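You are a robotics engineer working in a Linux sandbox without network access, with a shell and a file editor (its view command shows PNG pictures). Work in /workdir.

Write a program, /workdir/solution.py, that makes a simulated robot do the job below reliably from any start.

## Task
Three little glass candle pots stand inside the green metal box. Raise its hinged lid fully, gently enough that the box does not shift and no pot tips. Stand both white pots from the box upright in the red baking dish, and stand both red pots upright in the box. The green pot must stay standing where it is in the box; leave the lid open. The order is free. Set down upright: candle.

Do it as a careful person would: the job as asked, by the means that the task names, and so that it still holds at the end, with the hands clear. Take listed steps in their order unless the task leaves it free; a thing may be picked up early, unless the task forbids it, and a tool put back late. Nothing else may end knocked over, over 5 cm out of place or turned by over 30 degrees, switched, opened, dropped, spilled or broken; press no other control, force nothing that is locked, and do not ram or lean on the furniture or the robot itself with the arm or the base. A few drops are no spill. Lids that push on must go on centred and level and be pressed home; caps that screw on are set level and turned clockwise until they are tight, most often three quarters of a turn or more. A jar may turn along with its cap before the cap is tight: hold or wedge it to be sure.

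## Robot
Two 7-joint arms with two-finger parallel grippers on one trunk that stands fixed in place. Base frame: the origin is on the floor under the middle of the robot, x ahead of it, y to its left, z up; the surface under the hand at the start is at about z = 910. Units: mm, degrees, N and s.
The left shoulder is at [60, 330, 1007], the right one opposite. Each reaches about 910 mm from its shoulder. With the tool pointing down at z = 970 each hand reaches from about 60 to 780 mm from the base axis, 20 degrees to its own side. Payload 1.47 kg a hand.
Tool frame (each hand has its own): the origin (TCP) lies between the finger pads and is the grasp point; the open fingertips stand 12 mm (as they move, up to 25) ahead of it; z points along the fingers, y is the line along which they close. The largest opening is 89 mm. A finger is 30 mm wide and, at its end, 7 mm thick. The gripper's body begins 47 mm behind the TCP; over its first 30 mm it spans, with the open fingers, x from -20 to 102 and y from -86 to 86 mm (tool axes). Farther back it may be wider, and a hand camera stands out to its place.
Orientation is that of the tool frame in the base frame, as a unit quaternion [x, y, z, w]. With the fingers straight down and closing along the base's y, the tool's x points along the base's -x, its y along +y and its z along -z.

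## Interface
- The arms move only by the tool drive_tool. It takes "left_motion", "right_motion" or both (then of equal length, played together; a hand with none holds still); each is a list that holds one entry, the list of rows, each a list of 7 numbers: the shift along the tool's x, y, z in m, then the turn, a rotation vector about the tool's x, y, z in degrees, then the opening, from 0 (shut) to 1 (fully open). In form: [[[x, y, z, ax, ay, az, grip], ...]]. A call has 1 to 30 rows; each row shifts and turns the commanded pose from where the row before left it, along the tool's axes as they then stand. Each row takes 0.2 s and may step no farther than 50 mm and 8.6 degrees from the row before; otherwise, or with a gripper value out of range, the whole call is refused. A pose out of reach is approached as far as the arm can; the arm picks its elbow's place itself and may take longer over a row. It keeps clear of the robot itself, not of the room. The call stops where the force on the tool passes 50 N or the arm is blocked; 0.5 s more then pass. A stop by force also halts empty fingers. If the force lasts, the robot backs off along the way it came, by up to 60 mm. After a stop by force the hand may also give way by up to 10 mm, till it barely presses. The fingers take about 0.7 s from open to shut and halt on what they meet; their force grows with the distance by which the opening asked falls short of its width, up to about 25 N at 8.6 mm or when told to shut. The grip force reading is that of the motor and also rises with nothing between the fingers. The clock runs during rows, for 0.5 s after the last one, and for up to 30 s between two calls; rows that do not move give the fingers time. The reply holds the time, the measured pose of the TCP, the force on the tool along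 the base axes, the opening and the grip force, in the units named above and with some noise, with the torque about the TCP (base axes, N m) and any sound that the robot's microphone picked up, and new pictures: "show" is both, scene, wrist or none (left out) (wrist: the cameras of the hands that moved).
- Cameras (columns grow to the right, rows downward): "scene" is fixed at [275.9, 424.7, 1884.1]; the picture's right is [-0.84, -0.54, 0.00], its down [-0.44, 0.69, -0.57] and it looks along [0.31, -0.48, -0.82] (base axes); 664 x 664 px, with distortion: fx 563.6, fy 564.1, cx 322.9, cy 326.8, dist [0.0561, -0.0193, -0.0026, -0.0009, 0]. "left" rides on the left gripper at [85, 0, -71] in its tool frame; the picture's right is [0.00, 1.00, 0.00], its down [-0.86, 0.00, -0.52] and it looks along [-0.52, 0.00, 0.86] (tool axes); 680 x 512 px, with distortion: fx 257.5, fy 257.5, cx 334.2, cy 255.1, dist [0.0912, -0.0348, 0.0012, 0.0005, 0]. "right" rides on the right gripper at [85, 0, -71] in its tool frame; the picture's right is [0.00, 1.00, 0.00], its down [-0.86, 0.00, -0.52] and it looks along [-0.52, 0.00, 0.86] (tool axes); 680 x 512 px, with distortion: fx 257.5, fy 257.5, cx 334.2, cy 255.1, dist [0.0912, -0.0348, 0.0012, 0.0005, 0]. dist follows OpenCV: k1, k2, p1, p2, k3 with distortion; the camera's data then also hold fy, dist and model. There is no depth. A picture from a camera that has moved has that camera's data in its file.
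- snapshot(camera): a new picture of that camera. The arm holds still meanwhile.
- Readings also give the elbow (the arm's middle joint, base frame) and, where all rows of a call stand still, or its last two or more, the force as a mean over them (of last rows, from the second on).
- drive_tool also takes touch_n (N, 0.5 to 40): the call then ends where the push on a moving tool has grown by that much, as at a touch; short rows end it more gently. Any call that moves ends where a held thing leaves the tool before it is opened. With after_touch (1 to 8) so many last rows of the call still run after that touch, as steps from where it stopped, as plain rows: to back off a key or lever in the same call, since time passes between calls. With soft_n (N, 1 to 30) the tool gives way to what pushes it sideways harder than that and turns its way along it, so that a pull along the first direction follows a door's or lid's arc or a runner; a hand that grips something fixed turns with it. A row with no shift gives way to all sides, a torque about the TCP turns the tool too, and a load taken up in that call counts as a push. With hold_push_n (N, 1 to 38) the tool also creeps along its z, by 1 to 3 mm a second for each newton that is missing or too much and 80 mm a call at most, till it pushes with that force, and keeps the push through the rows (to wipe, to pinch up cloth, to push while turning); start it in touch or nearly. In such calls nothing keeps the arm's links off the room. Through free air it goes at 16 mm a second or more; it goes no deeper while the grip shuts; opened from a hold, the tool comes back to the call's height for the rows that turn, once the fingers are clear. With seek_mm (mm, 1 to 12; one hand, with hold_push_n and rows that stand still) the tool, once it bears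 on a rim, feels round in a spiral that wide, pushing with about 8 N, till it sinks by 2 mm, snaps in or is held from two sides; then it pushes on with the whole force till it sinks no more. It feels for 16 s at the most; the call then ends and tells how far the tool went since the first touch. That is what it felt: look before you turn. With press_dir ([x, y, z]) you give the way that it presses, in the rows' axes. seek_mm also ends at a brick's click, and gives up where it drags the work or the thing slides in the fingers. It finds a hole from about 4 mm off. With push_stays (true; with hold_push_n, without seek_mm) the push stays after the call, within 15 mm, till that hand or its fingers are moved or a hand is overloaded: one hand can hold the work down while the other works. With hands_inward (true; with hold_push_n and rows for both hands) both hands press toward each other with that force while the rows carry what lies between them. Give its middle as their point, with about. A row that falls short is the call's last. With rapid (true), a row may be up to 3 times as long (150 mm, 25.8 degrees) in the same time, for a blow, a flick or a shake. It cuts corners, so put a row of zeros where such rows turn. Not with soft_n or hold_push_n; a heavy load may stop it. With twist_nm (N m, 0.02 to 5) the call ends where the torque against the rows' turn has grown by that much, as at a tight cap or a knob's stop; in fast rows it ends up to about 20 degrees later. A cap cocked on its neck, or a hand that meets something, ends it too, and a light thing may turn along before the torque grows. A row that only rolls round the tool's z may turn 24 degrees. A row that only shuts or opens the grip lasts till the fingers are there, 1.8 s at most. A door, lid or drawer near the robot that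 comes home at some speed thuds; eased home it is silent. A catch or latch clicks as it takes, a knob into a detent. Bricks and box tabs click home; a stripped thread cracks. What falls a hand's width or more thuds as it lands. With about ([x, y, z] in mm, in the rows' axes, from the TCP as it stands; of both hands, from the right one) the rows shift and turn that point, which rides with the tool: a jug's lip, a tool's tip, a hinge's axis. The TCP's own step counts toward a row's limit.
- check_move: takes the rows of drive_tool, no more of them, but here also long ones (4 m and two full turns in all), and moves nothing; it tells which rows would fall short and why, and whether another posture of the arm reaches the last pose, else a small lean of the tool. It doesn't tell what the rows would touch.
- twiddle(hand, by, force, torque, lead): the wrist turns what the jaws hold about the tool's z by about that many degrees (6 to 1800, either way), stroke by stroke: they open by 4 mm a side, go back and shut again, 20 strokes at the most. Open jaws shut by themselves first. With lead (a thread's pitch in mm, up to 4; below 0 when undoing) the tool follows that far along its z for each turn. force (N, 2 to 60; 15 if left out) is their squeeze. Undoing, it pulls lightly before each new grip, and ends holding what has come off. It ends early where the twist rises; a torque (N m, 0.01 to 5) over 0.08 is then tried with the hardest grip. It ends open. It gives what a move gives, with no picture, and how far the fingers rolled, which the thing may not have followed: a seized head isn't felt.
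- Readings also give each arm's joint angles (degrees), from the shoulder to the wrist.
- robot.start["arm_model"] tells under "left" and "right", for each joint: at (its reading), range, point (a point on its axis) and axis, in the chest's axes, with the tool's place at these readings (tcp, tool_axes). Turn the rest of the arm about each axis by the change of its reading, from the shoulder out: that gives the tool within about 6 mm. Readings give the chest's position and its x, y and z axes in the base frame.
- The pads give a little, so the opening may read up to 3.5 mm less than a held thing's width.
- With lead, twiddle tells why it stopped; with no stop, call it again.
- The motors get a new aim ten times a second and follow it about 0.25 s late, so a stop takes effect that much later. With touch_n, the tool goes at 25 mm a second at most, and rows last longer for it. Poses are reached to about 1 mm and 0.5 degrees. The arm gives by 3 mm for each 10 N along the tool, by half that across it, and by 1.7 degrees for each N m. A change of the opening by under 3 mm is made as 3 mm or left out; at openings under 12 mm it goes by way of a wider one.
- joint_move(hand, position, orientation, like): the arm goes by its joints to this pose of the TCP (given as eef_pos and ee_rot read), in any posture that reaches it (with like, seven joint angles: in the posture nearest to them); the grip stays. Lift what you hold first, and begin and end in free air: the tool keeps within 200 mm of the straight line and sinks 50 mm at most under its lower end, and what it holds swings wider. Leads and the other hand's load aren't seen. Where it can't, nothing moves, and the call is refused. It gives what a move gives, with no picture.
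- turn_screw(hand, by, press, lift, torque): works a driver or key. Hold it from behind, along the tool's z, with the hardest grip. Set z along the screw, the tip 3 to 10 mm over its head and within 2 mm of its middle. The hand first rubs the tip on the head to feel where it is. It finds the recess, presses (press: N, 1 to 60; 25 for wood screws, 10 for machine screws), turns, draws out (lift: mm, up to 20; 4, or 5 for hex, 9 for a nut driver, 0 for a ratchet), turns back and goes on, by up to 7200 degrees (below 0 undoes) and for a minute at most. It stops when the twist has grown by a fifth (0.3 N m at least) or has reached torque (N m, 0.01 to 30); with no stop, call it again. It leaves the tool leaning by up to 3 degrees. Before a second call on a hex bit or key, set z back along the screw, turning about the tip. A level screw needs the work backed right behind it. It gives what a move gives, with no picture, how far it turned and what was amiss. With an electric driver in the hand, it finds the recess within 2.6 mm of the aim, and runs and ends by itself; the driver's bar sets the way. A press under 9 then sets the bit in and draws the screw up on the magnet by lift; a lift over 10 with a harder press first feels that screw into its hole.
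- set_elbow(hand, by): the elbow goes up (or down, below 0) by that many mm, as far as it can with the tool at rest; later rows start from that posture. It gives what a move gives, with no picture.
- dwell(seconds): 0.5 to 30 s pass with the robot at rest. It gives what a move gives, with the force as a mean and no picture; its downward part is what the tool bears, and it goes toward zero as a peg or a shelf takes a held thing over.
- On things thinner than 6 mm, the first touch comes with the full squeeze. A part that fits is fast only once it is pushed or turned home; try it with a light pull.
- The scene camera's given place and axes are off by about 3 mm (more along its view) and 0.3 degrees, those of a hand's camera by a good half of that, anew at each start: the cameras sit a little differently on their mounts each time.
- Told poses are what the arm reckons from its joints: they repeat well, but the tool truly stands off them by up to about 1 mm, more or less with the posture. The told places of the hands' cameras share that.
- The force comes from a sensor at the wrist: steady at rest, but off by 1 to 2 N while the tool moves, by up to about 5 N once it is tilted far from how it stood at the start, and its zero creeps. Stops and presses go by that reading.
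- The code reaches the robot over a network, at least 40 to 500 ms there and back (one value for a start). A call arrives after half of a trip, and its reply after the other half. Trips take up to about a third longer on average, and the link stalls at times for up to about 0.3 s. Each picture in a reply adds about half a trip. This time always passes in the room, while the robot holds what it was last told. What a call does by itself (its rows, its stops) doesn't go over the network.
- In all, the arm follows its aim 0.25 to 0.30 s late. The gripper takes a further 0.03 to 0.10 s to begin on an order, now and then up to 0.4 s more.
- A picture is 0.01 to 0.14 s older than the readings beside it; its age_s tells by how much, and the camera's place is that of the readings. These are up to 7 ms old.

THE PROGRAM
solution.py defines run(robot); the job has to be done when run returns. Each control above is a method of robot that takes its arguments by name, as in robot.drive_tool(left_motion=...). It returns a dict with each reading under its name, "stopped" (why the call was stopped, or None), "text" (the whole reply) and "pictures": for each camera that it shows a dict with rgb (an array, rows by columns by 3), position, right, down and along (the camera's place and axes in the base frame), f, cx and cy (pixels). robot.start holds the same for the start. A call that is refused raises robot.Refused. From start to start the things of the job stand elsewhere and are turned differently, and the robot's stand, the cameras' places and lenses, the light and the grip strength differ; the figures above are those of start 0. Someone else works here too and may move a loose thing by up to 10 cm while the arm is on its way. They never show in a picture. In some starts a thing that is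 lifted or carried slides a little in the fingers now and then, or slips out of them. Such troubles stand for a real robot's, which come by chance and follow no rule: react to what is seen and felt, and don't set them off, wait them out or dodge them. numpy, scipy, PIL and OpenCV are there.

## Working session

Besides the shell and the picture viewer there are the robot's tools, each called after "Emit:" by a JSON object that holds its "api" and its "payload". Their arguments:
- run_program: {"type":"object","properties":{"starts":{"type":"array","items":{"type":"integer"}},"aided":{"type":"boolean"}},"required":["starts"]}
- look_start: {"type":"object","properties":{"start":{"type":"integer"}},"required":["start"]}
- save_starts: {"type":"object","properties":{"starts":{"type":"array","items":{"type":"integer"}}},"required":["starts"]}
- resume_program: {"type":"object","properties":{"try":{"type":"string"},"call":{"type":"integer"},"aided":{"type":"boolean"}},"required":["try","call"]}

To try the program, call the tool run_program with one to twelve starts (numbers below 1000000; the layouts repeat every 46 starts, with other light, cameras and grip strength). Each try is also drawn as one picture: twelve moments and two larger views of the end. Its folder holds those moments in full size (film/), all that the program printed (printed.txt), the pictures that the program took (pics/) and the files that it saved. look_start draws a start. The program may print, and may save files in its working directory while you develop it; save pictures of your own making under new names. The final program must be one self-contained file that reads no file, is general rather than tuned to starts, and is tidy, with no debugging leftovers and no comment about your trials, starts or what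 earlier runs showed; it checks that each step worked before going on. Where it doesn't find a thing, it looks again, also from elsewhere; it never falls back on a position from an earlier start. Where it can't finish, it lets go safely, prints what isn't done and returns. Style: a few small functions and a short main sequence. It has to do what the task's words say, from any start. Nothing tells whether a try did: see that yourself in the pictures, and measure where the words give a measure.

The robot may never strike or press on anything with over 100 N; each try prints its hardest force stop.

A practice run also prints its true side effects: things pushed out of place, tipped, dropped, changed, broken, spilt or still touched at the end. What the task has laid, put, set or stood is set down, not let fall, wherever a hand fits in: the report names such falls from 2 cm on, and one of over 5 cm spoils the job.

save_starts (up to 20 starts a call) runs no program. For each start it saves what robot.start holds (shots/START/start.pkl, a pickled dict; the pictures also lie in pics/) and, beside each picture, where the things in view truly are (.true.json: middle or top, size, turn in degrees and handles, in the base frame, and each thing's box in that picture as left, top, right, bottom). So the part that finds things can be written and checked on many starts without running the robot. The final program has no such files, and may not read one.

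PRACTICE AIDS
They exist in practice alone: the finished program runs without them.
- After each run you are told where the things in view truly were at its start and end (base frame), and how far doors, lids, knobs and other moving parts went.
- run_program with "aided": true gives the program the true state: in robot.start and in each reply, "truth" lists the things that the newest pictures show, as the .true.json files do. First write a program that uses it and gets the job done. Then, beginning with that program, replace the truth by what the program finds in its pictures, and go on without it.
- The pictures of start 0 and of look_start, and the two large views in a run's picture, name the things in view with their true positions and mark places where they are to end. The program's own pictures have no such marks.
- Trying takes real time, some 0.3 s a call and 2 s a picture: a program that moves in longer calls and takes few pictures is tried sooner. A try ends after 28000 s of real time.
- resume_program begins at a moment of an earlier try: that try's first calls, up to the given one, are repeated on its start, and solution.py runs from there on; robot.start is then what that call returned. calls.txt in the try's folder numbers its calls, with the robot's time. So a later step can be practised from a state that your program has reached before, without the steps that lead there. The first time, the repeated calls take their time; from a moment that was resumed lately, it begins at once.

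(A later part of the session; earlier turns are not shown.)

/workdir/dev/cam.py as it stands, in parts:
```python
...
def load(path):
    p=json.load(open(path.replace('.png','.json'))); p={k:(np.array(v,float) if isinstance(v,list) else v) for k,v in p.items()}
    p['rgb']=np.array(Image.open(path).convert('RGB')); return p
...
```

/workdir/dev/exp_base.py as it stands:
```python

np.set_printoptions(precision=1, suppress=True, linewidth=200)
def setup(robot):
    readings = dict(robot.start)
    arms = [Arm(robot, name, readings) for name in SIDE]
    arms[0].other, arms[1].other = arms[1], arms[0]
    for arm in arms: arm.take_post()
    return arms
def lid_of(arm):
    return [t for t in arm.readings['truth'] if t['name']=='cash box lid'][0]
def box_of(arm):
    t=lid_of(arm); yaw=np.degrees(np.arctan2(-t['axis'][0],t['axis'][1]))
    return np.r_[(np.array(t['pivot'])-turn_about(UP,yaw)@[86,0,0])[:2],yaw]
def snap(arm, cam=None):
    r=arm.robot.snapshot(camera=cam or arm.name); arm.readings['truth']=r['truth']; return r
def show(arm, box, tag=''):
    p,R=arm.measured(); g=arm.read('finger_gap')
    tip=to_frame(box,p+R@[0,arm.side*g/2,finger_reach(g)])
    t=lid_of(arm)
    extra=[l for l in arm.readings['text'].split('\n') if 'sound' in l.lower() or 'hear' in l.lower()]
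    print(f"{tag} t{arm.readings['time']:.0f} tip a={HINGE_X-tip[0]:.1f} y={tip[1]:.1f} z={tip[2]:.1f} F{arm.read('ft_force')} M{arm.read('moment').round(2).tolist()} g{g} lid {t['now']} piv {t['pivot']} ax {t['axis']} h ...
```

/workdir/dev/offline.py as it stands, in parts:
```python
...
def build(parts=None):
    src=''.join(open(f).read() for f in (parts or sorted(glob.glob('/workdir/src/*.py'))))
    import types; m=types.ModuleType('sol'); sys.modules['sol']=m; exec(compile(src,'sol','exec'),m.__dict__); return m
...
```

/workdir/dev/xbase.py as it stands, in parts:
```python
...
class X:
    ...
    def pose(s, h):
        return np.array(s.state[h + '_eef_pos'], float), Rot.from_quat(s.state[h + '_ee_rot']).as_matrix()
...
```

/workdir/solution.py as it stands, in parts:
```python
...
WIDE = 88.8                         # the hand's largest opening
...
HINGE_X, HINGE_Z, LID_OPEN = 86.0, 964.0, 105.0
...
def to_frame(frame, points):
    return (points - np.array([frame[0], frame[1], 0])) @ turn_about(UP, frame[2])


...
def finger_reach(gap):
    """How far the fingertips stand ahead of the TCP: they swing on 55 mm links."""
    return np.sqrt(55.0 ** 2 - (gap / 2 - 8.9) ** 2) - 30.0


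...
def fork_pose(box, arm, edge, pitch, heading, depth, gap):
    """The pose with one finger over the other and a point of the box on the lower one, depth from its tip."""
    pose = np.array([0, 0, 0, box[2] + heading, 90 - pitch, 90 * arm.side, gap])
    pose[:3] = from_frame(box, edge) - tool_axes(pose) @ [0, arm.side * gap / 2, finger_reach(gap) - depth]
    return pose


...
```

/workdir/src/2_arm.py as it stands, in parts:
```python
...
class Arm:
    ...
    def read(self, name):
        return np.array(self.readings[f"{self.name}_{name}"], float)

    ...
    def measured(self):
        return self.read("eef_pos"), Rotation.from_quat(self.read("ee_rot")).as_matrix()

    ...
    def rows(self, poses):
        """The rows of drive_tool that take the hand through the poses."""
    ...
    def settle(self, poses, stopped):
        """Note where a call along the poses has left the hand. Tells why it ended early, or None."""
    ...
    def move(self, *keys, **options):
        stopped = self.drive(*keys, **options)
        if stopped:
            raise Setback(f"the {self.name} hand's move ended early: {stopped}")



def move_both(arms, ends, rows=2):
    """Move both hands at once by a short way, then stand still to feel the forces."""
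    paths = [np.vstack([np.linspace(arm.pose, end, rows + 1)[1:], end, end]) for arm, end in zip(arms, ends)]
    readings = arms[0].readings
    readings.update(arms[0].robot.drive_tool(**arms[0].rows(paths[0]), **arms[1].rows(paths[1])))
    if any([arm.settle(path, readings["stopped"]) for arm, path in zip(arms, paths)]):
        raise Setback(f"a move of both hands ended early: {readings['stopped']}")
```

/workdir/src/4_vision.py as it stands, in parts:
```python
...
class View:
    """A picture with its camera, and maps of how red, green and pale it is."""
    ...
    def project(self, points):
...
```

Emit:
{"api": "run_program", "payload": {"starts": [2,5,7,10], "aided": true}}

```text
start 2: the program ran to its end; ended at 21 s after 10 calls; force stops 0; side effects: none; picture: runs/018_start2/film.png
truly, at the start (base frame, mm): cash box lid middle [602.0, 0.0, 986.0], turned to -0.0 degrees (shut 0.0, open 105.0); dish top [542.0, -316.0, 915.0], turned 157.0 degrees; votive candle middle [787.0, 146.0, 937.0], turned -14.0 degrees; votive candle middle [588.0, 374.0, 937.0], turned -13.0 degrees; baking dish middle [542.0, -316.0, 939.0], turned 157.0 degrees; cash box middle [604.0, 0.0, 936.0], turned -90.0 degrees
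truly, at the end (base frame, mm): cash box lid middle [604.0, 0.0, 986.0], turned to -0.0 degrees (shut 0.0, open 105.0); dish top [542.0, -316.0, 915.0], turned 157.0 degrees; votive candle middle [787.0, 146.0, 937.0], turned -14.0 degrees; votive candle middle [588.0, 374.0, 937.0], turned -13.0 degrees; cash box middle [607.0, 0.0, 936.0], turned -90.0 degrees; pull-out bread board middle [634.0, 160.0, 777.0], slid to 0.0 (shut 0.0, open 300.0); baking dish middle [542.0, -316.0, 939.0], turned 157.0 degrees; utensil drawer middle [590.0, 125.0, 674.0], slid to 0.0 (shut 0.0, open 390.0); pepper shaker middle [794.0, -270.0, 948.0], turned 0.0 degrees
truly, parts that move: cash box lid turns from 0 (shut) to 105 (open) degrees: -0 at the start, -0 to -0 on the way, -0 at the end; pull-out bread board slides from 0 (shut) to 300 (open) mm: 0 at the start, 0 to 0 on the way, 0 at the end; utensil drawer slides from 0 (shut) to 390 (open) mm: 0 at the start, 0 to 0 on the way, 0 at the end
[604.   0.  -0.] left
 t19 tip a=174.5 y=26.7 z=928.5 F[ 0.6 -1.   0.1] M[0.06, 0.06, 0.13] g89.0 lid -0.0 piv [690.0, 0.0, 964.0] ax [0.0, 1.0, 0.0] h [[517.0, 0.0, 970.0]] 
None
 t21 tip a=171.2 y=26.8 z=991.3 F[ 0.4 -1.1  0.3] M[0.08, 0.06, 0.14] g89.0 lid -0.0 piv [693.0, 0.0, 964.0] ax [0.0, 1.0, 0.0] h [[520.0, 0.0, 970.0]] 
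[]

start 5: the program ran to its end; ended at 22 s after 10 calls; force stops 0; side effects: cash box lid is still touched; picture: runs/018_start5/film.png
truly, at the start (base frame, mm): cash box lid middle [548.0, -133.0, 986.0], turned to -0.0 degrees (shut 0.0, open 105.0); dish top [506.0, -363.0, 915.0], turned 2.0 degrees; votive candle middle [751.0, 289.0, 937.0], turned 45.0 degrees; votive candle middle [373.0, 181.0, 937.0], turned -119.0 degrees; baking dish middle [506.0, -363.0, 939.0], turned 2.0 degrees; cash box middle [550.0, -133.0, 936.0], turned -90.0 degrees
truly, at the end (base frame, mm): cash box lid middle [553.0, -133.0, 999.0], turned to 8.1 degrees (shut 0.0, open 105.0); dish top [506.0, -363.0, 915.0], turned 2.0 degrees; votive candle middle [751.0, 289.0, 937.0], turned 45.0 degrees; votive candle middle [373.0, 181.0, 937.0], turned -119.0 degrees; cash box middle [551.0, -133.0, 936.0], turned -90.0 degrees; baking dish middle [506.0, -363.0, 939.0], turned 2.0 degrees; pepper shaker middle [740.0, -403.0, 948.0], turned 0.0 degrees; kettle lid middle [657.0, 615.0, 1061.0], turned -160.0 degrees; stove kettle middle [670.0, 620.0, 1038.0], turned -160.0 degrees
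truly, parts that move: cash box lid turns from 0 (shut) to 105 (open) degrees: -0 at the start, -0 to 8.1 on the way, 8.1 at the end; pull-out bread board slides from 0 (shut) to 300 (open) mm: 0 at the start, 0 to 0 on the way, 0 at the end; utensil drawer slides from 0 (shut) to 390 (open) mm: 0 at the start, 0 to 0 on the way, 0 at the end
[ 550. -133.   -0.] right
 t20 tip a=172.5 y=-26.4 z=928.7 F[ 1.  -0.3  0.5] M[0.02, 0.14, 0.05] g88.8 lid -0.0 piv [636.0, -133.0, 964.0] ax [0.0, 1.0, 0.0] h [[463.0, -133.0, 970.0]] 
None
 t21 tip a=168.9 y=-27.2 z=989.6 F[-0.4 -0.3 -1.7] M[-0.03, 0.13, 0.04] g88.8 lid 8.0 piv [637.0, -133.0, 964.0] ax [0.0, 1.0, 0.0] h [[467.0, -134.0, 995.0]] 
[]

start 7: the program ran to its end; ended at 21 s after 10 calls; force stops 0; side effects: cash box lid is still touched; picture: runs/018_start7/film.png
truly, at the start (base frame, mm): cash box lid middle [583.0, 50.0, 986.0], turned to -0.0 degrees (shut 0.0, open 105.0); dish top [407.0, -212.0, 915.0], turned 175.0 degrees; votive candle middle [747.0, 438.0, 937.0], turned -131.0 degrees; votive candle middle [391.0, 222.0, 937.0], turned -116.0 degrees; baking dish middle [407.0, -212.0, 939.0], turned 175.0 degrees; cash box middle [585.0, 50.0, 936.0], turned -90.0 degrees
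truly, at the end (base frame, mm): cash box lid middle [587.0, 50.0, 999.0], turned to 8.3 degrees (shut 0.0, open 105.0); dish top [407.0, -212.0, 915.0], turned 175.0 degrees; votive candle middle [585.0, -25.0, 941.0], turned 0.0 degrees; votive candle middle [747.0, 438.0, 937.0], turned -131.0 degrees; votive candle middle [391.0, 222.0, 937.0], turned -116.0 degrees; cash box middle [585.0, 50.0, 936.0], turned -90.0 degrees; pull-out bread board middle [534.0, 210.0, 777.0], slid to 0.0 (shut 0.0, open 300.0); baking dish middle [407.0, -212.0, 939.0], turned 175.0 degrees; utensil drawer middle [490.0, 175.0, 674.0], slid to 0.0 (shut 0.0, open 390.0); pepper shaker middle [775.0, -220.0, 948.0], turned 0.0 degrees
truly, parts that move: cash box lid turns from 0 (shut) to 105 (open) degrees: -0 at the start, -0 to 8.3 on the way, 8.3 at the end; pull-out bread board slides from 0 (shut) to 300 (open) mm: 0 at the start, 0 to 0 on the way, 0 at the end; utensil drawer slides from 0 (shut) to 390 (open) mm: 0 at the start, 0 to 0 on the way, 0 at the end
[585.  50.  -0.] left
 t20 tip a=172.1 y=28.1 z=927.4 F[ 0.  -0.9  0.1] M[0.1, 0.03, 0.14] g88.8 lid -0.0 piv [671.0, 50.0, 964.0] ax [0.0, 1.0, 0.0] h [[498.0, 50.0, 970.0]] 
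None
 t21 tip a=169.2 y=27.8 z=989.4 F[-0.4 -1.6 -2. ] M[0.09, 0.07, 0.1] g88.8 lid 8.3 piv [671.0, 50.0, 964.0] ax [0.0, 1.0, 0.0] h [[501.0, 50.0, 995.0]] 
[]

start 10: the program ran to its end; ended at 21 s after 10 calls; force stops 0; side effects: cash box lid is still touched; picture: runs/018_start10/film.png
truly, at the start (base frame, mm): cash box lid middle [544.0, 0.0, 986.0], turned to -0.0 degrees (shut 0.0, open 105.0); dish top [530.0, -285.0, 915.0], turned -176.0 degrees; votive candle middle [460.0, 339.0, 937.0], turned 148.0 degrees; votive candle middle [625.0, 378.0, 937.0], turned 106.0 degrees; cash box middle [546.0, 0.0, 936.0], turned -90.0 degrees; baking dish middle [530.0, -285.0, 939.0], turned -176.0 degrees
truly, at the end (base frame, mm): cash box lid middle [549.0, 0.0, 999.0], turned to 8.0 degrees (shut 0.0, open 105.0); dish top [530.0, -285.0, 915.0], turned -176.0 degrees; votive candle middle [547.0, -75.0, 941.0], turned 0.0 degrees; votive candle middle [460.0, 339.0, 937.0], turned 148.0 degrees; votive candle middle [625.0, 378.0, 937.0], turned 106.0 degrees; cash box middle [547.0, 0.0, 936.0], turned -90.0 degrees; baking dish middle [530.0, -285.0, 939.0], turned -176.0 degrees; pepper shaker middle [736.0, -270.0, 948.0], turned 0.0 degrees
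truly, parts that move: cash box lid turns from 0 (shut) to 105 (open) degrees: -0 at the start, -0 to 8 on the way, 8 at the end; pull-out bread board slides from 0 (shut) to 300 (open) mm: 0 at the start, 0 to 0 on the way, 0 at the end; utensil drawer slides from 0 (shut) to 390 (open) mm: 0 at the start, 0 to 0 on the way, 0 at the end
[546.   0.  -0.] left
 t20 tip a=172.7 y=27.8 z=927.3 F[-1.2 -2.1  0.1] M[0.16, -0.12, 0.31] g88.8 lid -0.0 piv [632.0, 0.0, 964.0] ax [0.0, 1.0, 0.0] h [[459.0, 0.0, 970.0]] 
None
 t21 tip a=170.2 y=27.8 z=989.7 F[-2.7 -1.9 -2. ] M[0.12, -0.09, 0.25] g88.8 lid 8.0 piv [633.0, 0.0, 964.0] ax [0.01, 1.0, 0.0] h [[462.0, 1.0, 995.0]] 
[]
```

```bash
cd /workdir && python - <<'EOF'
s=open('src/2_arm.py').read()
s=s.replace('''

def move_both(''','''
    def home_in(self, *keys, **options):
        """Move through free air, then make good what the readings show to be missing."""
        self.move(*keys, rest=2, **options)
        self.aim = self.measured()
        self.move(self.pose, rest=2)


def move_both(''')
open('src/2_arm.py','w').write(s)
EOF
cat > dev/e9.py <<'EOF'
def run(robot):
    arms=setup(robot); snap(arms[0]); box=box_of(arms[0]); arm=arms[0] if box[1]>-30 else arms[1]
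    def at(a,z,pitch=30,side=27*arm.side,gap=WIDE): return fork_pose(box,arm,np.array([HINGE_X-a,side,z]),pitch,0,0,gap)
    def tip():
        p,R=arm.measured(); g=WIDE; t=to_frame(box,p+R@[0,arm.side*g/2,finger_reach(g)]); return np.array([HINGE_X-t[0],t[2]])
    arm.move(at(200,1080),step=25); snap(arm); out=[]
    for top in (971,975,980,986,994,1004):
        box=box_of(arm)
        arm.home_in(at(195,arm.pose[Z]-44),at(195,965),at(176,955),step=20); F0=arm.read('ft_force')
        for a in np.arange(171,160,-1.0):
            arm.move(at(a,955),rest=2)
            if (arm.read('ft_force')-F0)[0]<-1.2: break
        wall=tip()[0]
        arm.home_in(at(wall+3,950),at(wall+3.4,928),step=10); t0=tip()
        end=at(wall+3.4-(top-928)*0.075,top); poses=np.array([end]*3)
        arm.readings.update(robot.drive_tool(**arm.rows(poses),rapid=True)); arm.settle(poses,arm.readings['stopped'])
        t=lid_of(arm); out.append(f"[{top} w{wall:.1f} {t0[0]-wall:.1f} lid {t['now']} F{(arm.read('ft_force')-F0)[2]:.1f} d{(box_of(arm)-box)[0]:.0f}]")
        if t['now']>1.5: break
        if (arm.read('ft_force')-F0)[2]<-1: arm.move(at(wall+2,955),step=4)
    print(arm.name,' '.join(out))
EOF
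cat src/[123]*.py dev/exp_base.py dev/e9.py > solution.py
```

```text
(no output)
```

Emit:
{"api": "run_program", "payload": {"starts": [2,3,5,6,7,8], "aided": true}}

```text
start 2: the program ran to its end; ended at 44 s after 28 calls; force stops 0; side effects: cash box lid is still touched; picture: runs/019_start2/film.png
truly, at the start (base frame, mm): cash box lid middle [602.0, 0.0, 986.0], turned to -0.0 degrees (shut 0.0, open 105.0); dish top [542.0, -316.0, 915.0], turned 157.0 degrees; votive candle middle [787.0, 146.0, 937.0], turned -14.0 degrees; votive candle middle [588.0, 374.0, 937.0], turned -13.0 degrees; baking dish middle [542.0, -316.0, 939.0], turned 157.0 degrees; cash box middle [604.0, 0.0, 936.0], turned -90.0 degrees
truly, at the end (base frame, mm): cash box lid middle [607.0, 0.0, 992.0], turned to 3.3 degrees (shut 0.0, open 105.0); dish top [542.0, -316.0, 915.0], turned 157.0 degrees; votive candle middle [607.0, -75.0, 941.0], turned 0.0 degrees; votive candle middle [787.0, 146.0, 937.0], turned -14.0 degrees; votive candle middle [588.0, 374.0, 937.0], turned -13.0 degrees; cash box middle [607.0, 0.0, 936.0], turned -90.0 degrees; pull-out bread board middle [634.0, 160.0, 777.0], slid to 0.0 (shut 0.0, open 300.0); baking dish middle [542.0, -316.0, 939.0], turned 157.0 degrees; utensil drawer middle [590.0, 125.0, 674.0], slid to 0.0 (shut 0.0, open 390.0); pepper shaker middle [794.0, -270.0, 948.0], turned 0.0 degrees
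truly, parts that move: cash box lid turns from 0 (shut) to 105 (open) degrees: -0 at the start, -0 to 3.3 on the way, 3.3 at the end; pull-out bread board slides from 0 (shut) to 300 (open) mm: 0 at the start, 0 to 0 on the way, 0 at the end; utensil drawer slides from 0 (shut) to 390 (open) mm: 0 at the start, 0 to 0 on the way, 0 at the end
left [971 w167.9 2.9 lid 0.1 F-7.3 d3] [975 w167.8 3.9 lid 3.3 F-1.9 d1]

start 3: the program ran to its end; ended at 66 s after 38 calls; force stops 0; side effects: cash box lid is still touched; picture: runs/019_start3/film.png
truly, at the start (base frame, mm): cash box lid middle [548.0, -14.0, 986.0], turned to -0.0 degrees (shut 0.0, open 105.0); dish top [500.0, -284.0, 915.0], turned 0.0 degrees; votive candle middle [768.0, 331.0, 937.0], turned -178.0 degrees; votive candle middle [425.0, 192.0, 937.0], turned 4.0 degrees; baking dish middle [500.0, -284.0, 939.0], turned 0.0 degrees; cash box middle [550.0, -14.0, 936.0], turned -90.0 degrees
truly, at the end (base frame, mm): cash box lid middle [554.0, -14.0, 994.0], turned to 5.0 degrees (shut 0.0, open 105.0); votive candle middle [555.0, 61.0, 941.0], turned -1.0 degrees; dish top [500.0, -284.0, 915.0], turned 0.0 degrees; votive candle middle [768.0, 331.0, 937.0], turned -178.0 degrees; votive candle middle [425.0, 192.0, 937.0], turned 4.0 degrees; cash box middle [554.0, -14.0, 936.0], turned -91.0 degrees; baking dish middle [500.0, -284.0, 939.0], turned 0.0 degrees; pull-out bread board middle [534.0, 210.0, 777.0], slid to 0.0 (shut 0.0, open 300.0); utensil drawer middle [490.0, 175.0, 674.0], slid to 0.0 (shut 0.0, open 390.0); pepper shaker middle [740.0, -284.0, 948.0], turned 0.0 degrees
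truly, parts that move: cash box lid turns from 0 (shut) to 105 (open) degrees: -0 at the start, -0 to 5 on the way, 5 at the end; pull-out bread board slides from 0 (shut) to 300 (open) mm: 0 at the start, 0 to 0 on the way, 0 at the end; utensil drawer slides from 0 (shut) to 390 (open) mm: 0 at the start, 0 to 0 on the way, 0 at the end
left [971 w168.1 3.1 lid 0.2 F-7.1 d2] [975 w168.6 2.9 lid 0.2 F-6.5 d3] [980 w167.5 3.2 lid 4.9 F-1.8 d1]

start 5: the program ran to its end; ended at 93 s after 58 calls; force stops 0; side effects: cash box lid is still touched; picture: runs/019_start5/film.png
truly, at the start (base frame, mm): cash box lid middle [548.0, -133.0, 986.0], turned to -0.0 degrees (shut 0.0, open 105.0); dish top [506.0, -363.0, 915.0], turned 2.0 degrees; votive candle middle [751.0, 289.0, 937.0], turned 45.0 degrees; votive candle middle [373.0, 181.0, 937.0], turned -119.0 degrees; baking dish middle [506.0, -363.0, 939.0], turned 2.0 degrees; cash box middle [550.0, -133.0, 936.0], turned -90.0 degrees
truly, at the end (base frame, mm): cash box lid middle [569.0, -134.0, 1001.0], turned to 9.6 degrees (shut 0.0, open 105.0); dish top [506.0, -363.0, 915.0], turned 2.0 degrees; votive candle middle [751.0, 289.0, 937.0], turned 45.0 degrees; votive candle middle [373.0, 181.0, 937.0], turned -119.0 degrees; cash box middle [567.0, -134.0, 936.0], turned -88.0 degrees; baking dish middle [506.0, -363.0, 939.0], turned 2.0 degrees; pepper shaker middle [740.0, -403.0, 948.0], turned 0.0 degrees; kettle lid middle [657.0, 615.0, 1061.0], turned -160.0 degrees; stove kettle middle [670.0, 620.0, 1038.0], turned -160.0 degrees
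truly, parts that move: cash box lid turns from 0 (shut) to 105 (open) degrees: -0 at the start, -0 to 9.6 on the way, 9.6 at the end; pull-out bread board slides from 0 (shut) to 300 (open) mm: 0 at the start, 0 to 0 on the way, 0 at the end
right [971 w168.2 3.8 lid 0.1 F-6.5 d3] [975 w168.7 3.9 lid 0.1 F-6.7 d3] [980 w168.7 3.7 lid 0.1 F-6.6 d4] [986 w168.5 2.6 lid 0.1 F-6.5 d6] [994 w168.1 3.9 lid 9.6 F-1.8 d1]

start 6: the program ran to its end; ended at 43 s after 27 calls; force stops 0; side effects: cash box lid is still touched; picture: runs/019_start6/film.png
truly, at the start (base frame, mm): cash box lid middle [611.0, -50.0, 986.0], turned to -0.0 degrees (shut 0.0, open 105.0); dish top [576.0, -386.0, 915.0], turned -168.0 degrees; votive candle middle [719.0, 325.0, 937.0], turned 59.0 degrees; votive candle middle [624.0, 327.0, 937.0], turned 96.0 degrees; cash box middle [613.0, -50.0, 936.0], turned -90.0 degrees
truly, at the end (base frame, mm): cash box lid middle [614.0, -51.0, 992.0], turned to 3.4 degrees (shut 0.0, open 105.0); dish top [576.0, -386.0, 915.0], turned -168.0 degrees; votive candle middle [719.0, 325.0, 937.0], turned 59.0 degrees; votive candle middle [624.0, 327.0, 937.0], turned 96.0 degrees; cash box middle [615.0, -51.0, 936.0], turned -89.0 degrees; baking dish middle [576.0, -386.0, 939.0], turned -168.0 degrees; pepper shaker middle [803.0, -320.0, 948.0], turned 0.0 degrees; kettle lid middle [657.0, 615.0, 1061.0], turned -160.0 degrees; stove kettle middle [670.0, 620.0, 1038.0], turned -160.0 degrees
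truly, parts that move: cash box lid turns from 0 (shut) to 105 (open) degrees: -0 at the start, -0 to 3.4 on the way, 3.4 at the end; pull-out bread board slides from 0 (shut) to 300 (open) mm: 0 at the start, 0 to 0 on the way, 0 at the end
right [971 w168.1 2.6 lid 0.1 F-5.7 d2] [975 w168.6 3.1 lid 3.4 F-1.8 d0]

start 7: the program ran to its end; ended at 59 s after 38 calls; force stops 0; side effects: cash box lid is still touched; picture: runs/019_start7/film.png
truly, at the start (base frame, mm): cash box lid middle [583.0, 50.0, 986.0], turned to -0.0 degrees (shut 0.0, open 105.0); dish top [407.0, -212.0, 915.0], turned 175.0 degrees; votive candle middle [747.0, 438.0, 937.0], turned -131.0 degrees; votive candle middle [391.0, 222.0, 937.0], turned -116.0 degrees; baking dish middle [407.0, -212.0, 939.0], turned 175.0 degrees; cash box middle [585.0, 50.0, 936.0], turned -90.0 degrees
truly, at the end (base frame, mm): cash box lid middle [592.0, 53.0, 995.0], turned to 5.3 degrees (shut 0.0, open 105.0); dish top [407.0, -212.0, 915.0], turned 175.0 degrees; votive candle middle [590.0, -22.0, 941.0], turned -1.0 degrees; votive candle middle [747.0, 438.0, 937.0], turned -131.0 degrees; votive candle middle [391.0, 222.0, 937.0], turned -116.0 degrees; cash box middle [592.0, 53.0, 936.0], turned -91.0 degrees; pull-out bread board middle [534.0, 210.0, 777.0], slid to 0.0 (shut 0.0, open 300.0); baking dish middle [407.0, -212.0, 939.0], turned 175.0 degrees; utensil drawer middle [490.0, 175.0, 674.0], slid to 0.0 (shut 0.0, open 390.0); pepper shaker middle [775.0, -220.0, 948.0], turned 0.0 degrees
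truly, parts that move: cash box lid turns from 0 (shut) to 105 (open) degrees: -0 at the start, -0 to 5.3 on the way, 5.3 at the end; pull-out bread board slides from 0 (shut) to 300 (open) mm: 0 at the start, 0 to 0 on the way, 0 at the end; utensil drawer slides from 0 (shut) to 390 (open) mm: 0 at the start, 0 to 0 on the way, 0 at the end
left [971 w168.0 3.1 lid 0.1 F-5.8 d3] [975 w168.4 4.0 lid 0.1 F-6.8 d4] [980 w167.8 3.3 lid 5.3 F-2.3 d1]

start 8: the program ran to its end; ended at 69 s after 38 calls; force stops 0; side effects: cash box lid is still touched; picture: runs/019_start8/film.png
truly, at the start (base frame, mm): cash box lid middle [583.0, -50.0, 986.0], turned to -0.0 degrees (shut 0.0, open 105.0); dish top [573.0, -390.0, 915.0], turned 173.0 degrees; votive candle middle [693.0, 286.0, 937.0], turned -141.0 degrees; votive candle middle [690.0, 183.0, 937.0], turned 25.0 degrees
truly, at the end (base frame, mm): cash box lid middle [593.0, -53.0, 995.0], turned to 5.4 degrees (shut 0.0, open 105.0); dish top [573.0, -390.0, 915.0], turned 173.0 degrees; votive candle middle [595.0, -128.0, 941.0], turned 2.0 degrees; votive candle middle [693.0, 286.0, 937.0], turned -141.0 degrees; votive candle middle [690.0, 183.0, 937.0], turned 25.0 degrees; cash box middle [593.0, -53.0, 936.0], turned -88.0 degrees; baking dish middle [573.0, -390.0, 939.0], turned 173.0 degrees; pull-out bread board middle [634.0, 110.0, 777.0], slid to 0.0 (shut 0.0, open 300.0); pepper shaker middle [775.0, -320.0, 948.0], turned 0.0 degrees; utensil drawer middle [590.0, 75.0, 674.0], slid to 0.0 (shut 0.0, open 390.0)
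truly, parts that move: cash box lid turns from 0 (shut) to 105 (open) degrees: -0 at the start, -0 to 5.4 on the way, 5.4 at the end; pull-out bread board slides from 0 (shut) to 300 (open) mm: 0 at the start, 0 to 0 on the way, 0 at the end; utensil drawer slides from 0 (shut) to 390 (open) mm: 0 at the start, 0 to 0 on the way, 0 at the end
right [971 w168.2 3.2 lid 0.1 F-6.2 d3] [975 w168.6 3.5 lid 0.1 F-6.2 d4] [980 w168.6 3.2 lid 5.4 F-2.0 d0]
```

```bash
cd /workdir && cat > dev/looks.py <<'EOF'
import pickle,cv2,glob,numpy as np
from PIL import Image
def load_look(f):
    d=pickle.load(open(f,'rb')); d['pic']['rgb']=cv2.imdecode(d['png'],cv2.IMREAD_UNCHANGED); d['file']=f; return d
def save(img,f): Image.fromarray(np.clip(img,0,255).astype(np.uint8)).save(f)
def rect(view,x0,x1,y0,y1,z,res):
    x=np.arange(x1,x0,-res); y=np.arange(y1,y0,-res)
    g=np.stack(np.broadcast_arrays(x[:,None],y,z),-1).astype(float)
    return cv2.remap(view.rgb,view.project(g).astype(np.float32),None,cv2.INTER_LINEAR)
EOF
OMP_NUM_THREADS=1 python - <<'EOF'
import sys; sys.path.insert(0,'dev')
from offline import *; from looks import *
S=build()
L=[load_look(f'runs/009_start2/look00{i}.pkl') for i in (1,2)]
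V=[S.View(l['pic']) for l in L]
top=np.hstack([l['pic']['rgb'] for l in L]); bot=np.hstack([rect(v,100,1100,-680,680,910,2) for v in V])
save(np.vstack([top,bot]),'/tmp/a.png')
EOF
```

```text
(no output)
```

View /tmp/a.png

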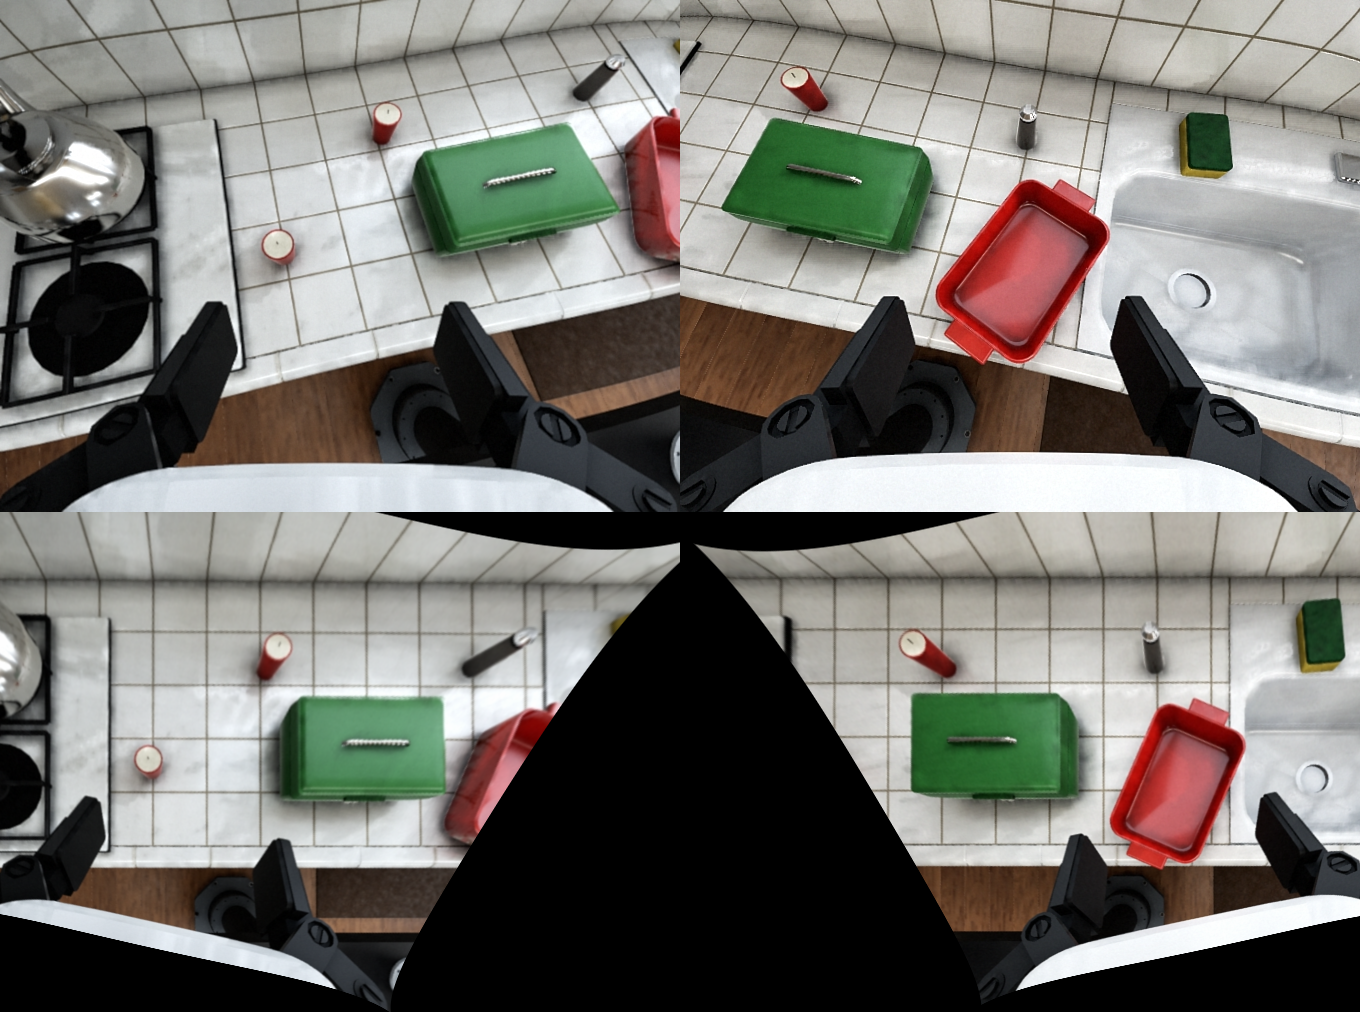

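```bash
cd /workdir; ls -la . src dev runs | head -100; wc -l src/*.py dev/*.py
```

```text
.:
total 64
drwxr-xr-x  8 agent agent  4096 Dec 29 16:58 .
drwxr-xr-x 22 root  root   4096 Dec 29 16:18 ..
drwxr-xr-x  2 agent agent  4096 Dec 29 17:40 dev
-rw-r--r--  1 agent agent   727 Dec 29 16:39 lay.py
drwxr-xr-x  2 agent agent  4096 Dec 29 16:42 pics
drwxr-xr-x 38 agent agent  4096 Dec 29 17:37 runs
drwxr-xr-x 42 agent agent  4096 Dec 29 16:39 shots
-rw-r--r--  1 agent agent 26744 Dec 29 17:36 solution.py
drwxr-xr-x  2 agent agent  4096 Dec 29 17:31 src
drwxr-xr-x  3 agent agent  4096 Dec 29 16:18 start0

dev:
total 92
drwxr-xr-x 2 agent agent 4096 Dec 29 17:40 .
drwxr-xr-x 8 agent agent 4096 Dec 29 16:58 ..
-rw-r--r-- 1 agent agent 2231 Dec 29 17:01 aid_hook.py
-rw-r--r-- 1 agent agent 1482 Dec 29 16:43 cam.py
-rw-r--r-- 1 agent agent  974 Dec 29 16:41 e1.py
-rw-r--r-- 1 agent agent 1252 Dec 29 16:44 e2.py
-rw-r--r-- 1 agent agent  655 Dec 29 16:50 e3.py
-rw-r--r-- 1 agent agent  644 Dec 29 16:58 e4.py
-rw-r--r-- 1 agent agent  627 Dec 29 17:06 e5.py
-rw-r--r-- 1 agent agent 1220 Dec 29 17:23 e6.py
-rw-r--r-- 1 agent agent 1497 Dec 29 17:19 e7.py
-rw-r--r-- 1 agent agent 2738 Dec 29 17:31 e8.py
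-rw-r--r-- 1 agent agent 1313 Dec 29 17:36 e9.py
-rw-r--r-- 1 agent agent 1166 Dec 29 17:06 exp_base.py
-rw-r--r-- 1 agent agent 1455 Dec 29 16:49 kin.py
-rw-r--r-- 1 agent agent 2470 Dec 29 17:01 log_hook.py
-rw-r--r-- 1 agent agent  512 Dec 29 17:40 looks.py
-rw-r--r-- 1 agent agent  568 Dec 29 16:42 mont.py
-rw-r--r-- 1 agent agent 1413 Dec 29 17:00 offline.py
-rw-r--r-- 1 agent agent  692 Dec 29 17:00 t1.py
-rw-r--r-- 1 agent agent 1046 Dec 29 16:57 t2.py
-rw-r--r-- 1 agent agent  280 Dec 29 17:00 walls.json
-rw-r--r-- 1 agent agent 2660 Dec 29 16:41 xbase.py

runs:
total 152
drwxr-xr-x 38 agent agent 4096 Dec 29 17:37 .
drwxr-xr-x  8 agent agent 4096 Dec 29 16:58 ..
drwxr-xr-x  3 agent agent 4096 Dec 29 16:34 002_start1
drwxr-xr-x  4 agent agent 4096 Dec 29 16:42 004_start0
drwxr-xr-x  4 agent agent 4096 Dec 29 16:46 005_start0
drwxr-xr-x  4 agent agent 4096 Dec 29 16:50 006_start0
drwxr-xr-x  4 agent agent 4096 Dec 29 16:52 007_start0
drwxr-xr-x  4 agent agent 4096 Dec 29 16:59 008_start0
drwxr-xr-x  4 agent agent 4096 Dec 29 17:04 009_start2
drwxr-xr-x  4 agent agent 4096 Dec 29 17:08 010_start2
drwxr-xr-x  4 agent agent 4096 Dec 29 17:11 011_start0
drwxr-xr-x  4 agent agent 4096 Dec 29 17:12 011_start1
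drwxr-xr-x  4 agent agent 4096 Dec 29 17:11 011_start10
drwxr-xr-x  4 agent agent 4096 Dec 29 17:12 011_start12
drwxr-xr-x  4 agent agent 4096 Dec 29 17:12 011_start13
drwxr-xr-x  4 agent agent 4096 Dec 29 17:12 011_start3
drwxr-xr-x  4 agent agent 4096 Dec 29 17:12 011_start48
drwxr-xr-x  4 agent agent 4096 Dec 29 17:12 011_start5
drwxr-xr-x  4 agent agent 4096 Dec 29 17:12 011_start6
drwxr-xr-x  4 agent agent 4096 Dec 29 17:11 011_start7
drwxr-xr-x  4 agent agent 4096 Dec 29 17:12 011_start8
drwxr-xr-x  4 agent agent 4096 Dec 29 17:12 011_start9
drwxr-xr-x  4 agent agent 4096 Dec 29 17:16 012_start2
drwxr-xr-x  4 agent agent 4096 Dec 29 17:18 013_start2
drwxr-xr-x  4 agent agent 4096 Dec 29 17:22 014_start2
drwxr-xr-x  4 agent agent 4096 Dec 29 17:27 015_start0
drwxr-xr-x  4 agent agent 4096 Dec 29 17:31 016_start2
drwxr-xr-x  4 agent agent 4096 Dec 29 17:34 017_start2
drwxr-xr-x  4 agent agent 4096 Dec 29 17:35 018_start10
drwxr-xr-x  4 agent agent 4096 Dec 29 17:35 018_start2
drwxr-xr-x  4 agent agent 4096 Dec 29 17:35 018_start5
drwxr-xr-x  4 agent agent 4096 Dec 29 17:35 018_start7
drwxr-xr-x  4 agent agent 4096 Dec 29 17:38 019_start2
drwxr-xr-x  4 agent agent 4096 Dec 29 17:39 019_start3
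drwxr-xr-x  4 agent agent 4096 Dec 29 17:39 019_start5
drwxr-xr-x  4 agent agent 4096 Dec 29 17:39 019_start6
drwxr-xr-x  4 agent agent 4096 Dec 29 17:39 019_start7
drwxr-xr-x  4 agent agent 4096 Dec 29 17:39 019_start8

src:
total 52
drwxr-xr-x 2 agent agent  4096 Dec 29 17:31 .
drwxr-xr-x 8 agent agent  4096 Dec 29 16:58 ..
-rw-r--r-- 1 agent agent  4639 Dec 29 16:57 1_head.py
-rw-r--r-- 1 agent agent  7013 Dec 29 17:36 2_arm.py
-rw-r--r-- 1 agent agent 12613 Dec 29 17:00 3_plan.py
-rw-r--r-- 1 agent agent  2067 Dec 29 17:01 4_vision.py
-rw-r--r-- 1 agent agent  5362 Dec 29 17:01 6_steps.py
  129 src/1_head.py
  134 src/2_arm.py
  229 src/3_plan.py
   41 src/4_vision.py
  131 src/6_steps.py
   46 dev/aid_hook.py
   27 dev/cam.py
   18 dev/e1.py
   25 dev/e2.py
   14 dev/e3.py
   13 dev/e4.py
   12 dev/e5.py
   17 dev/e6.py
   23 dev/e7.py
   47 dev/e8.py
   20 dev/e9.py
   21 dev/exp_base.py
   31 dev/kin.py
   39 dev/log_hook.py
    9 dev/looks.py
   12 dev/mont.py
   28 dev/offline.py
   16 dev/t1.py
   17 dev/t2.py
   51 dev/xbase.py
 1150 total
```

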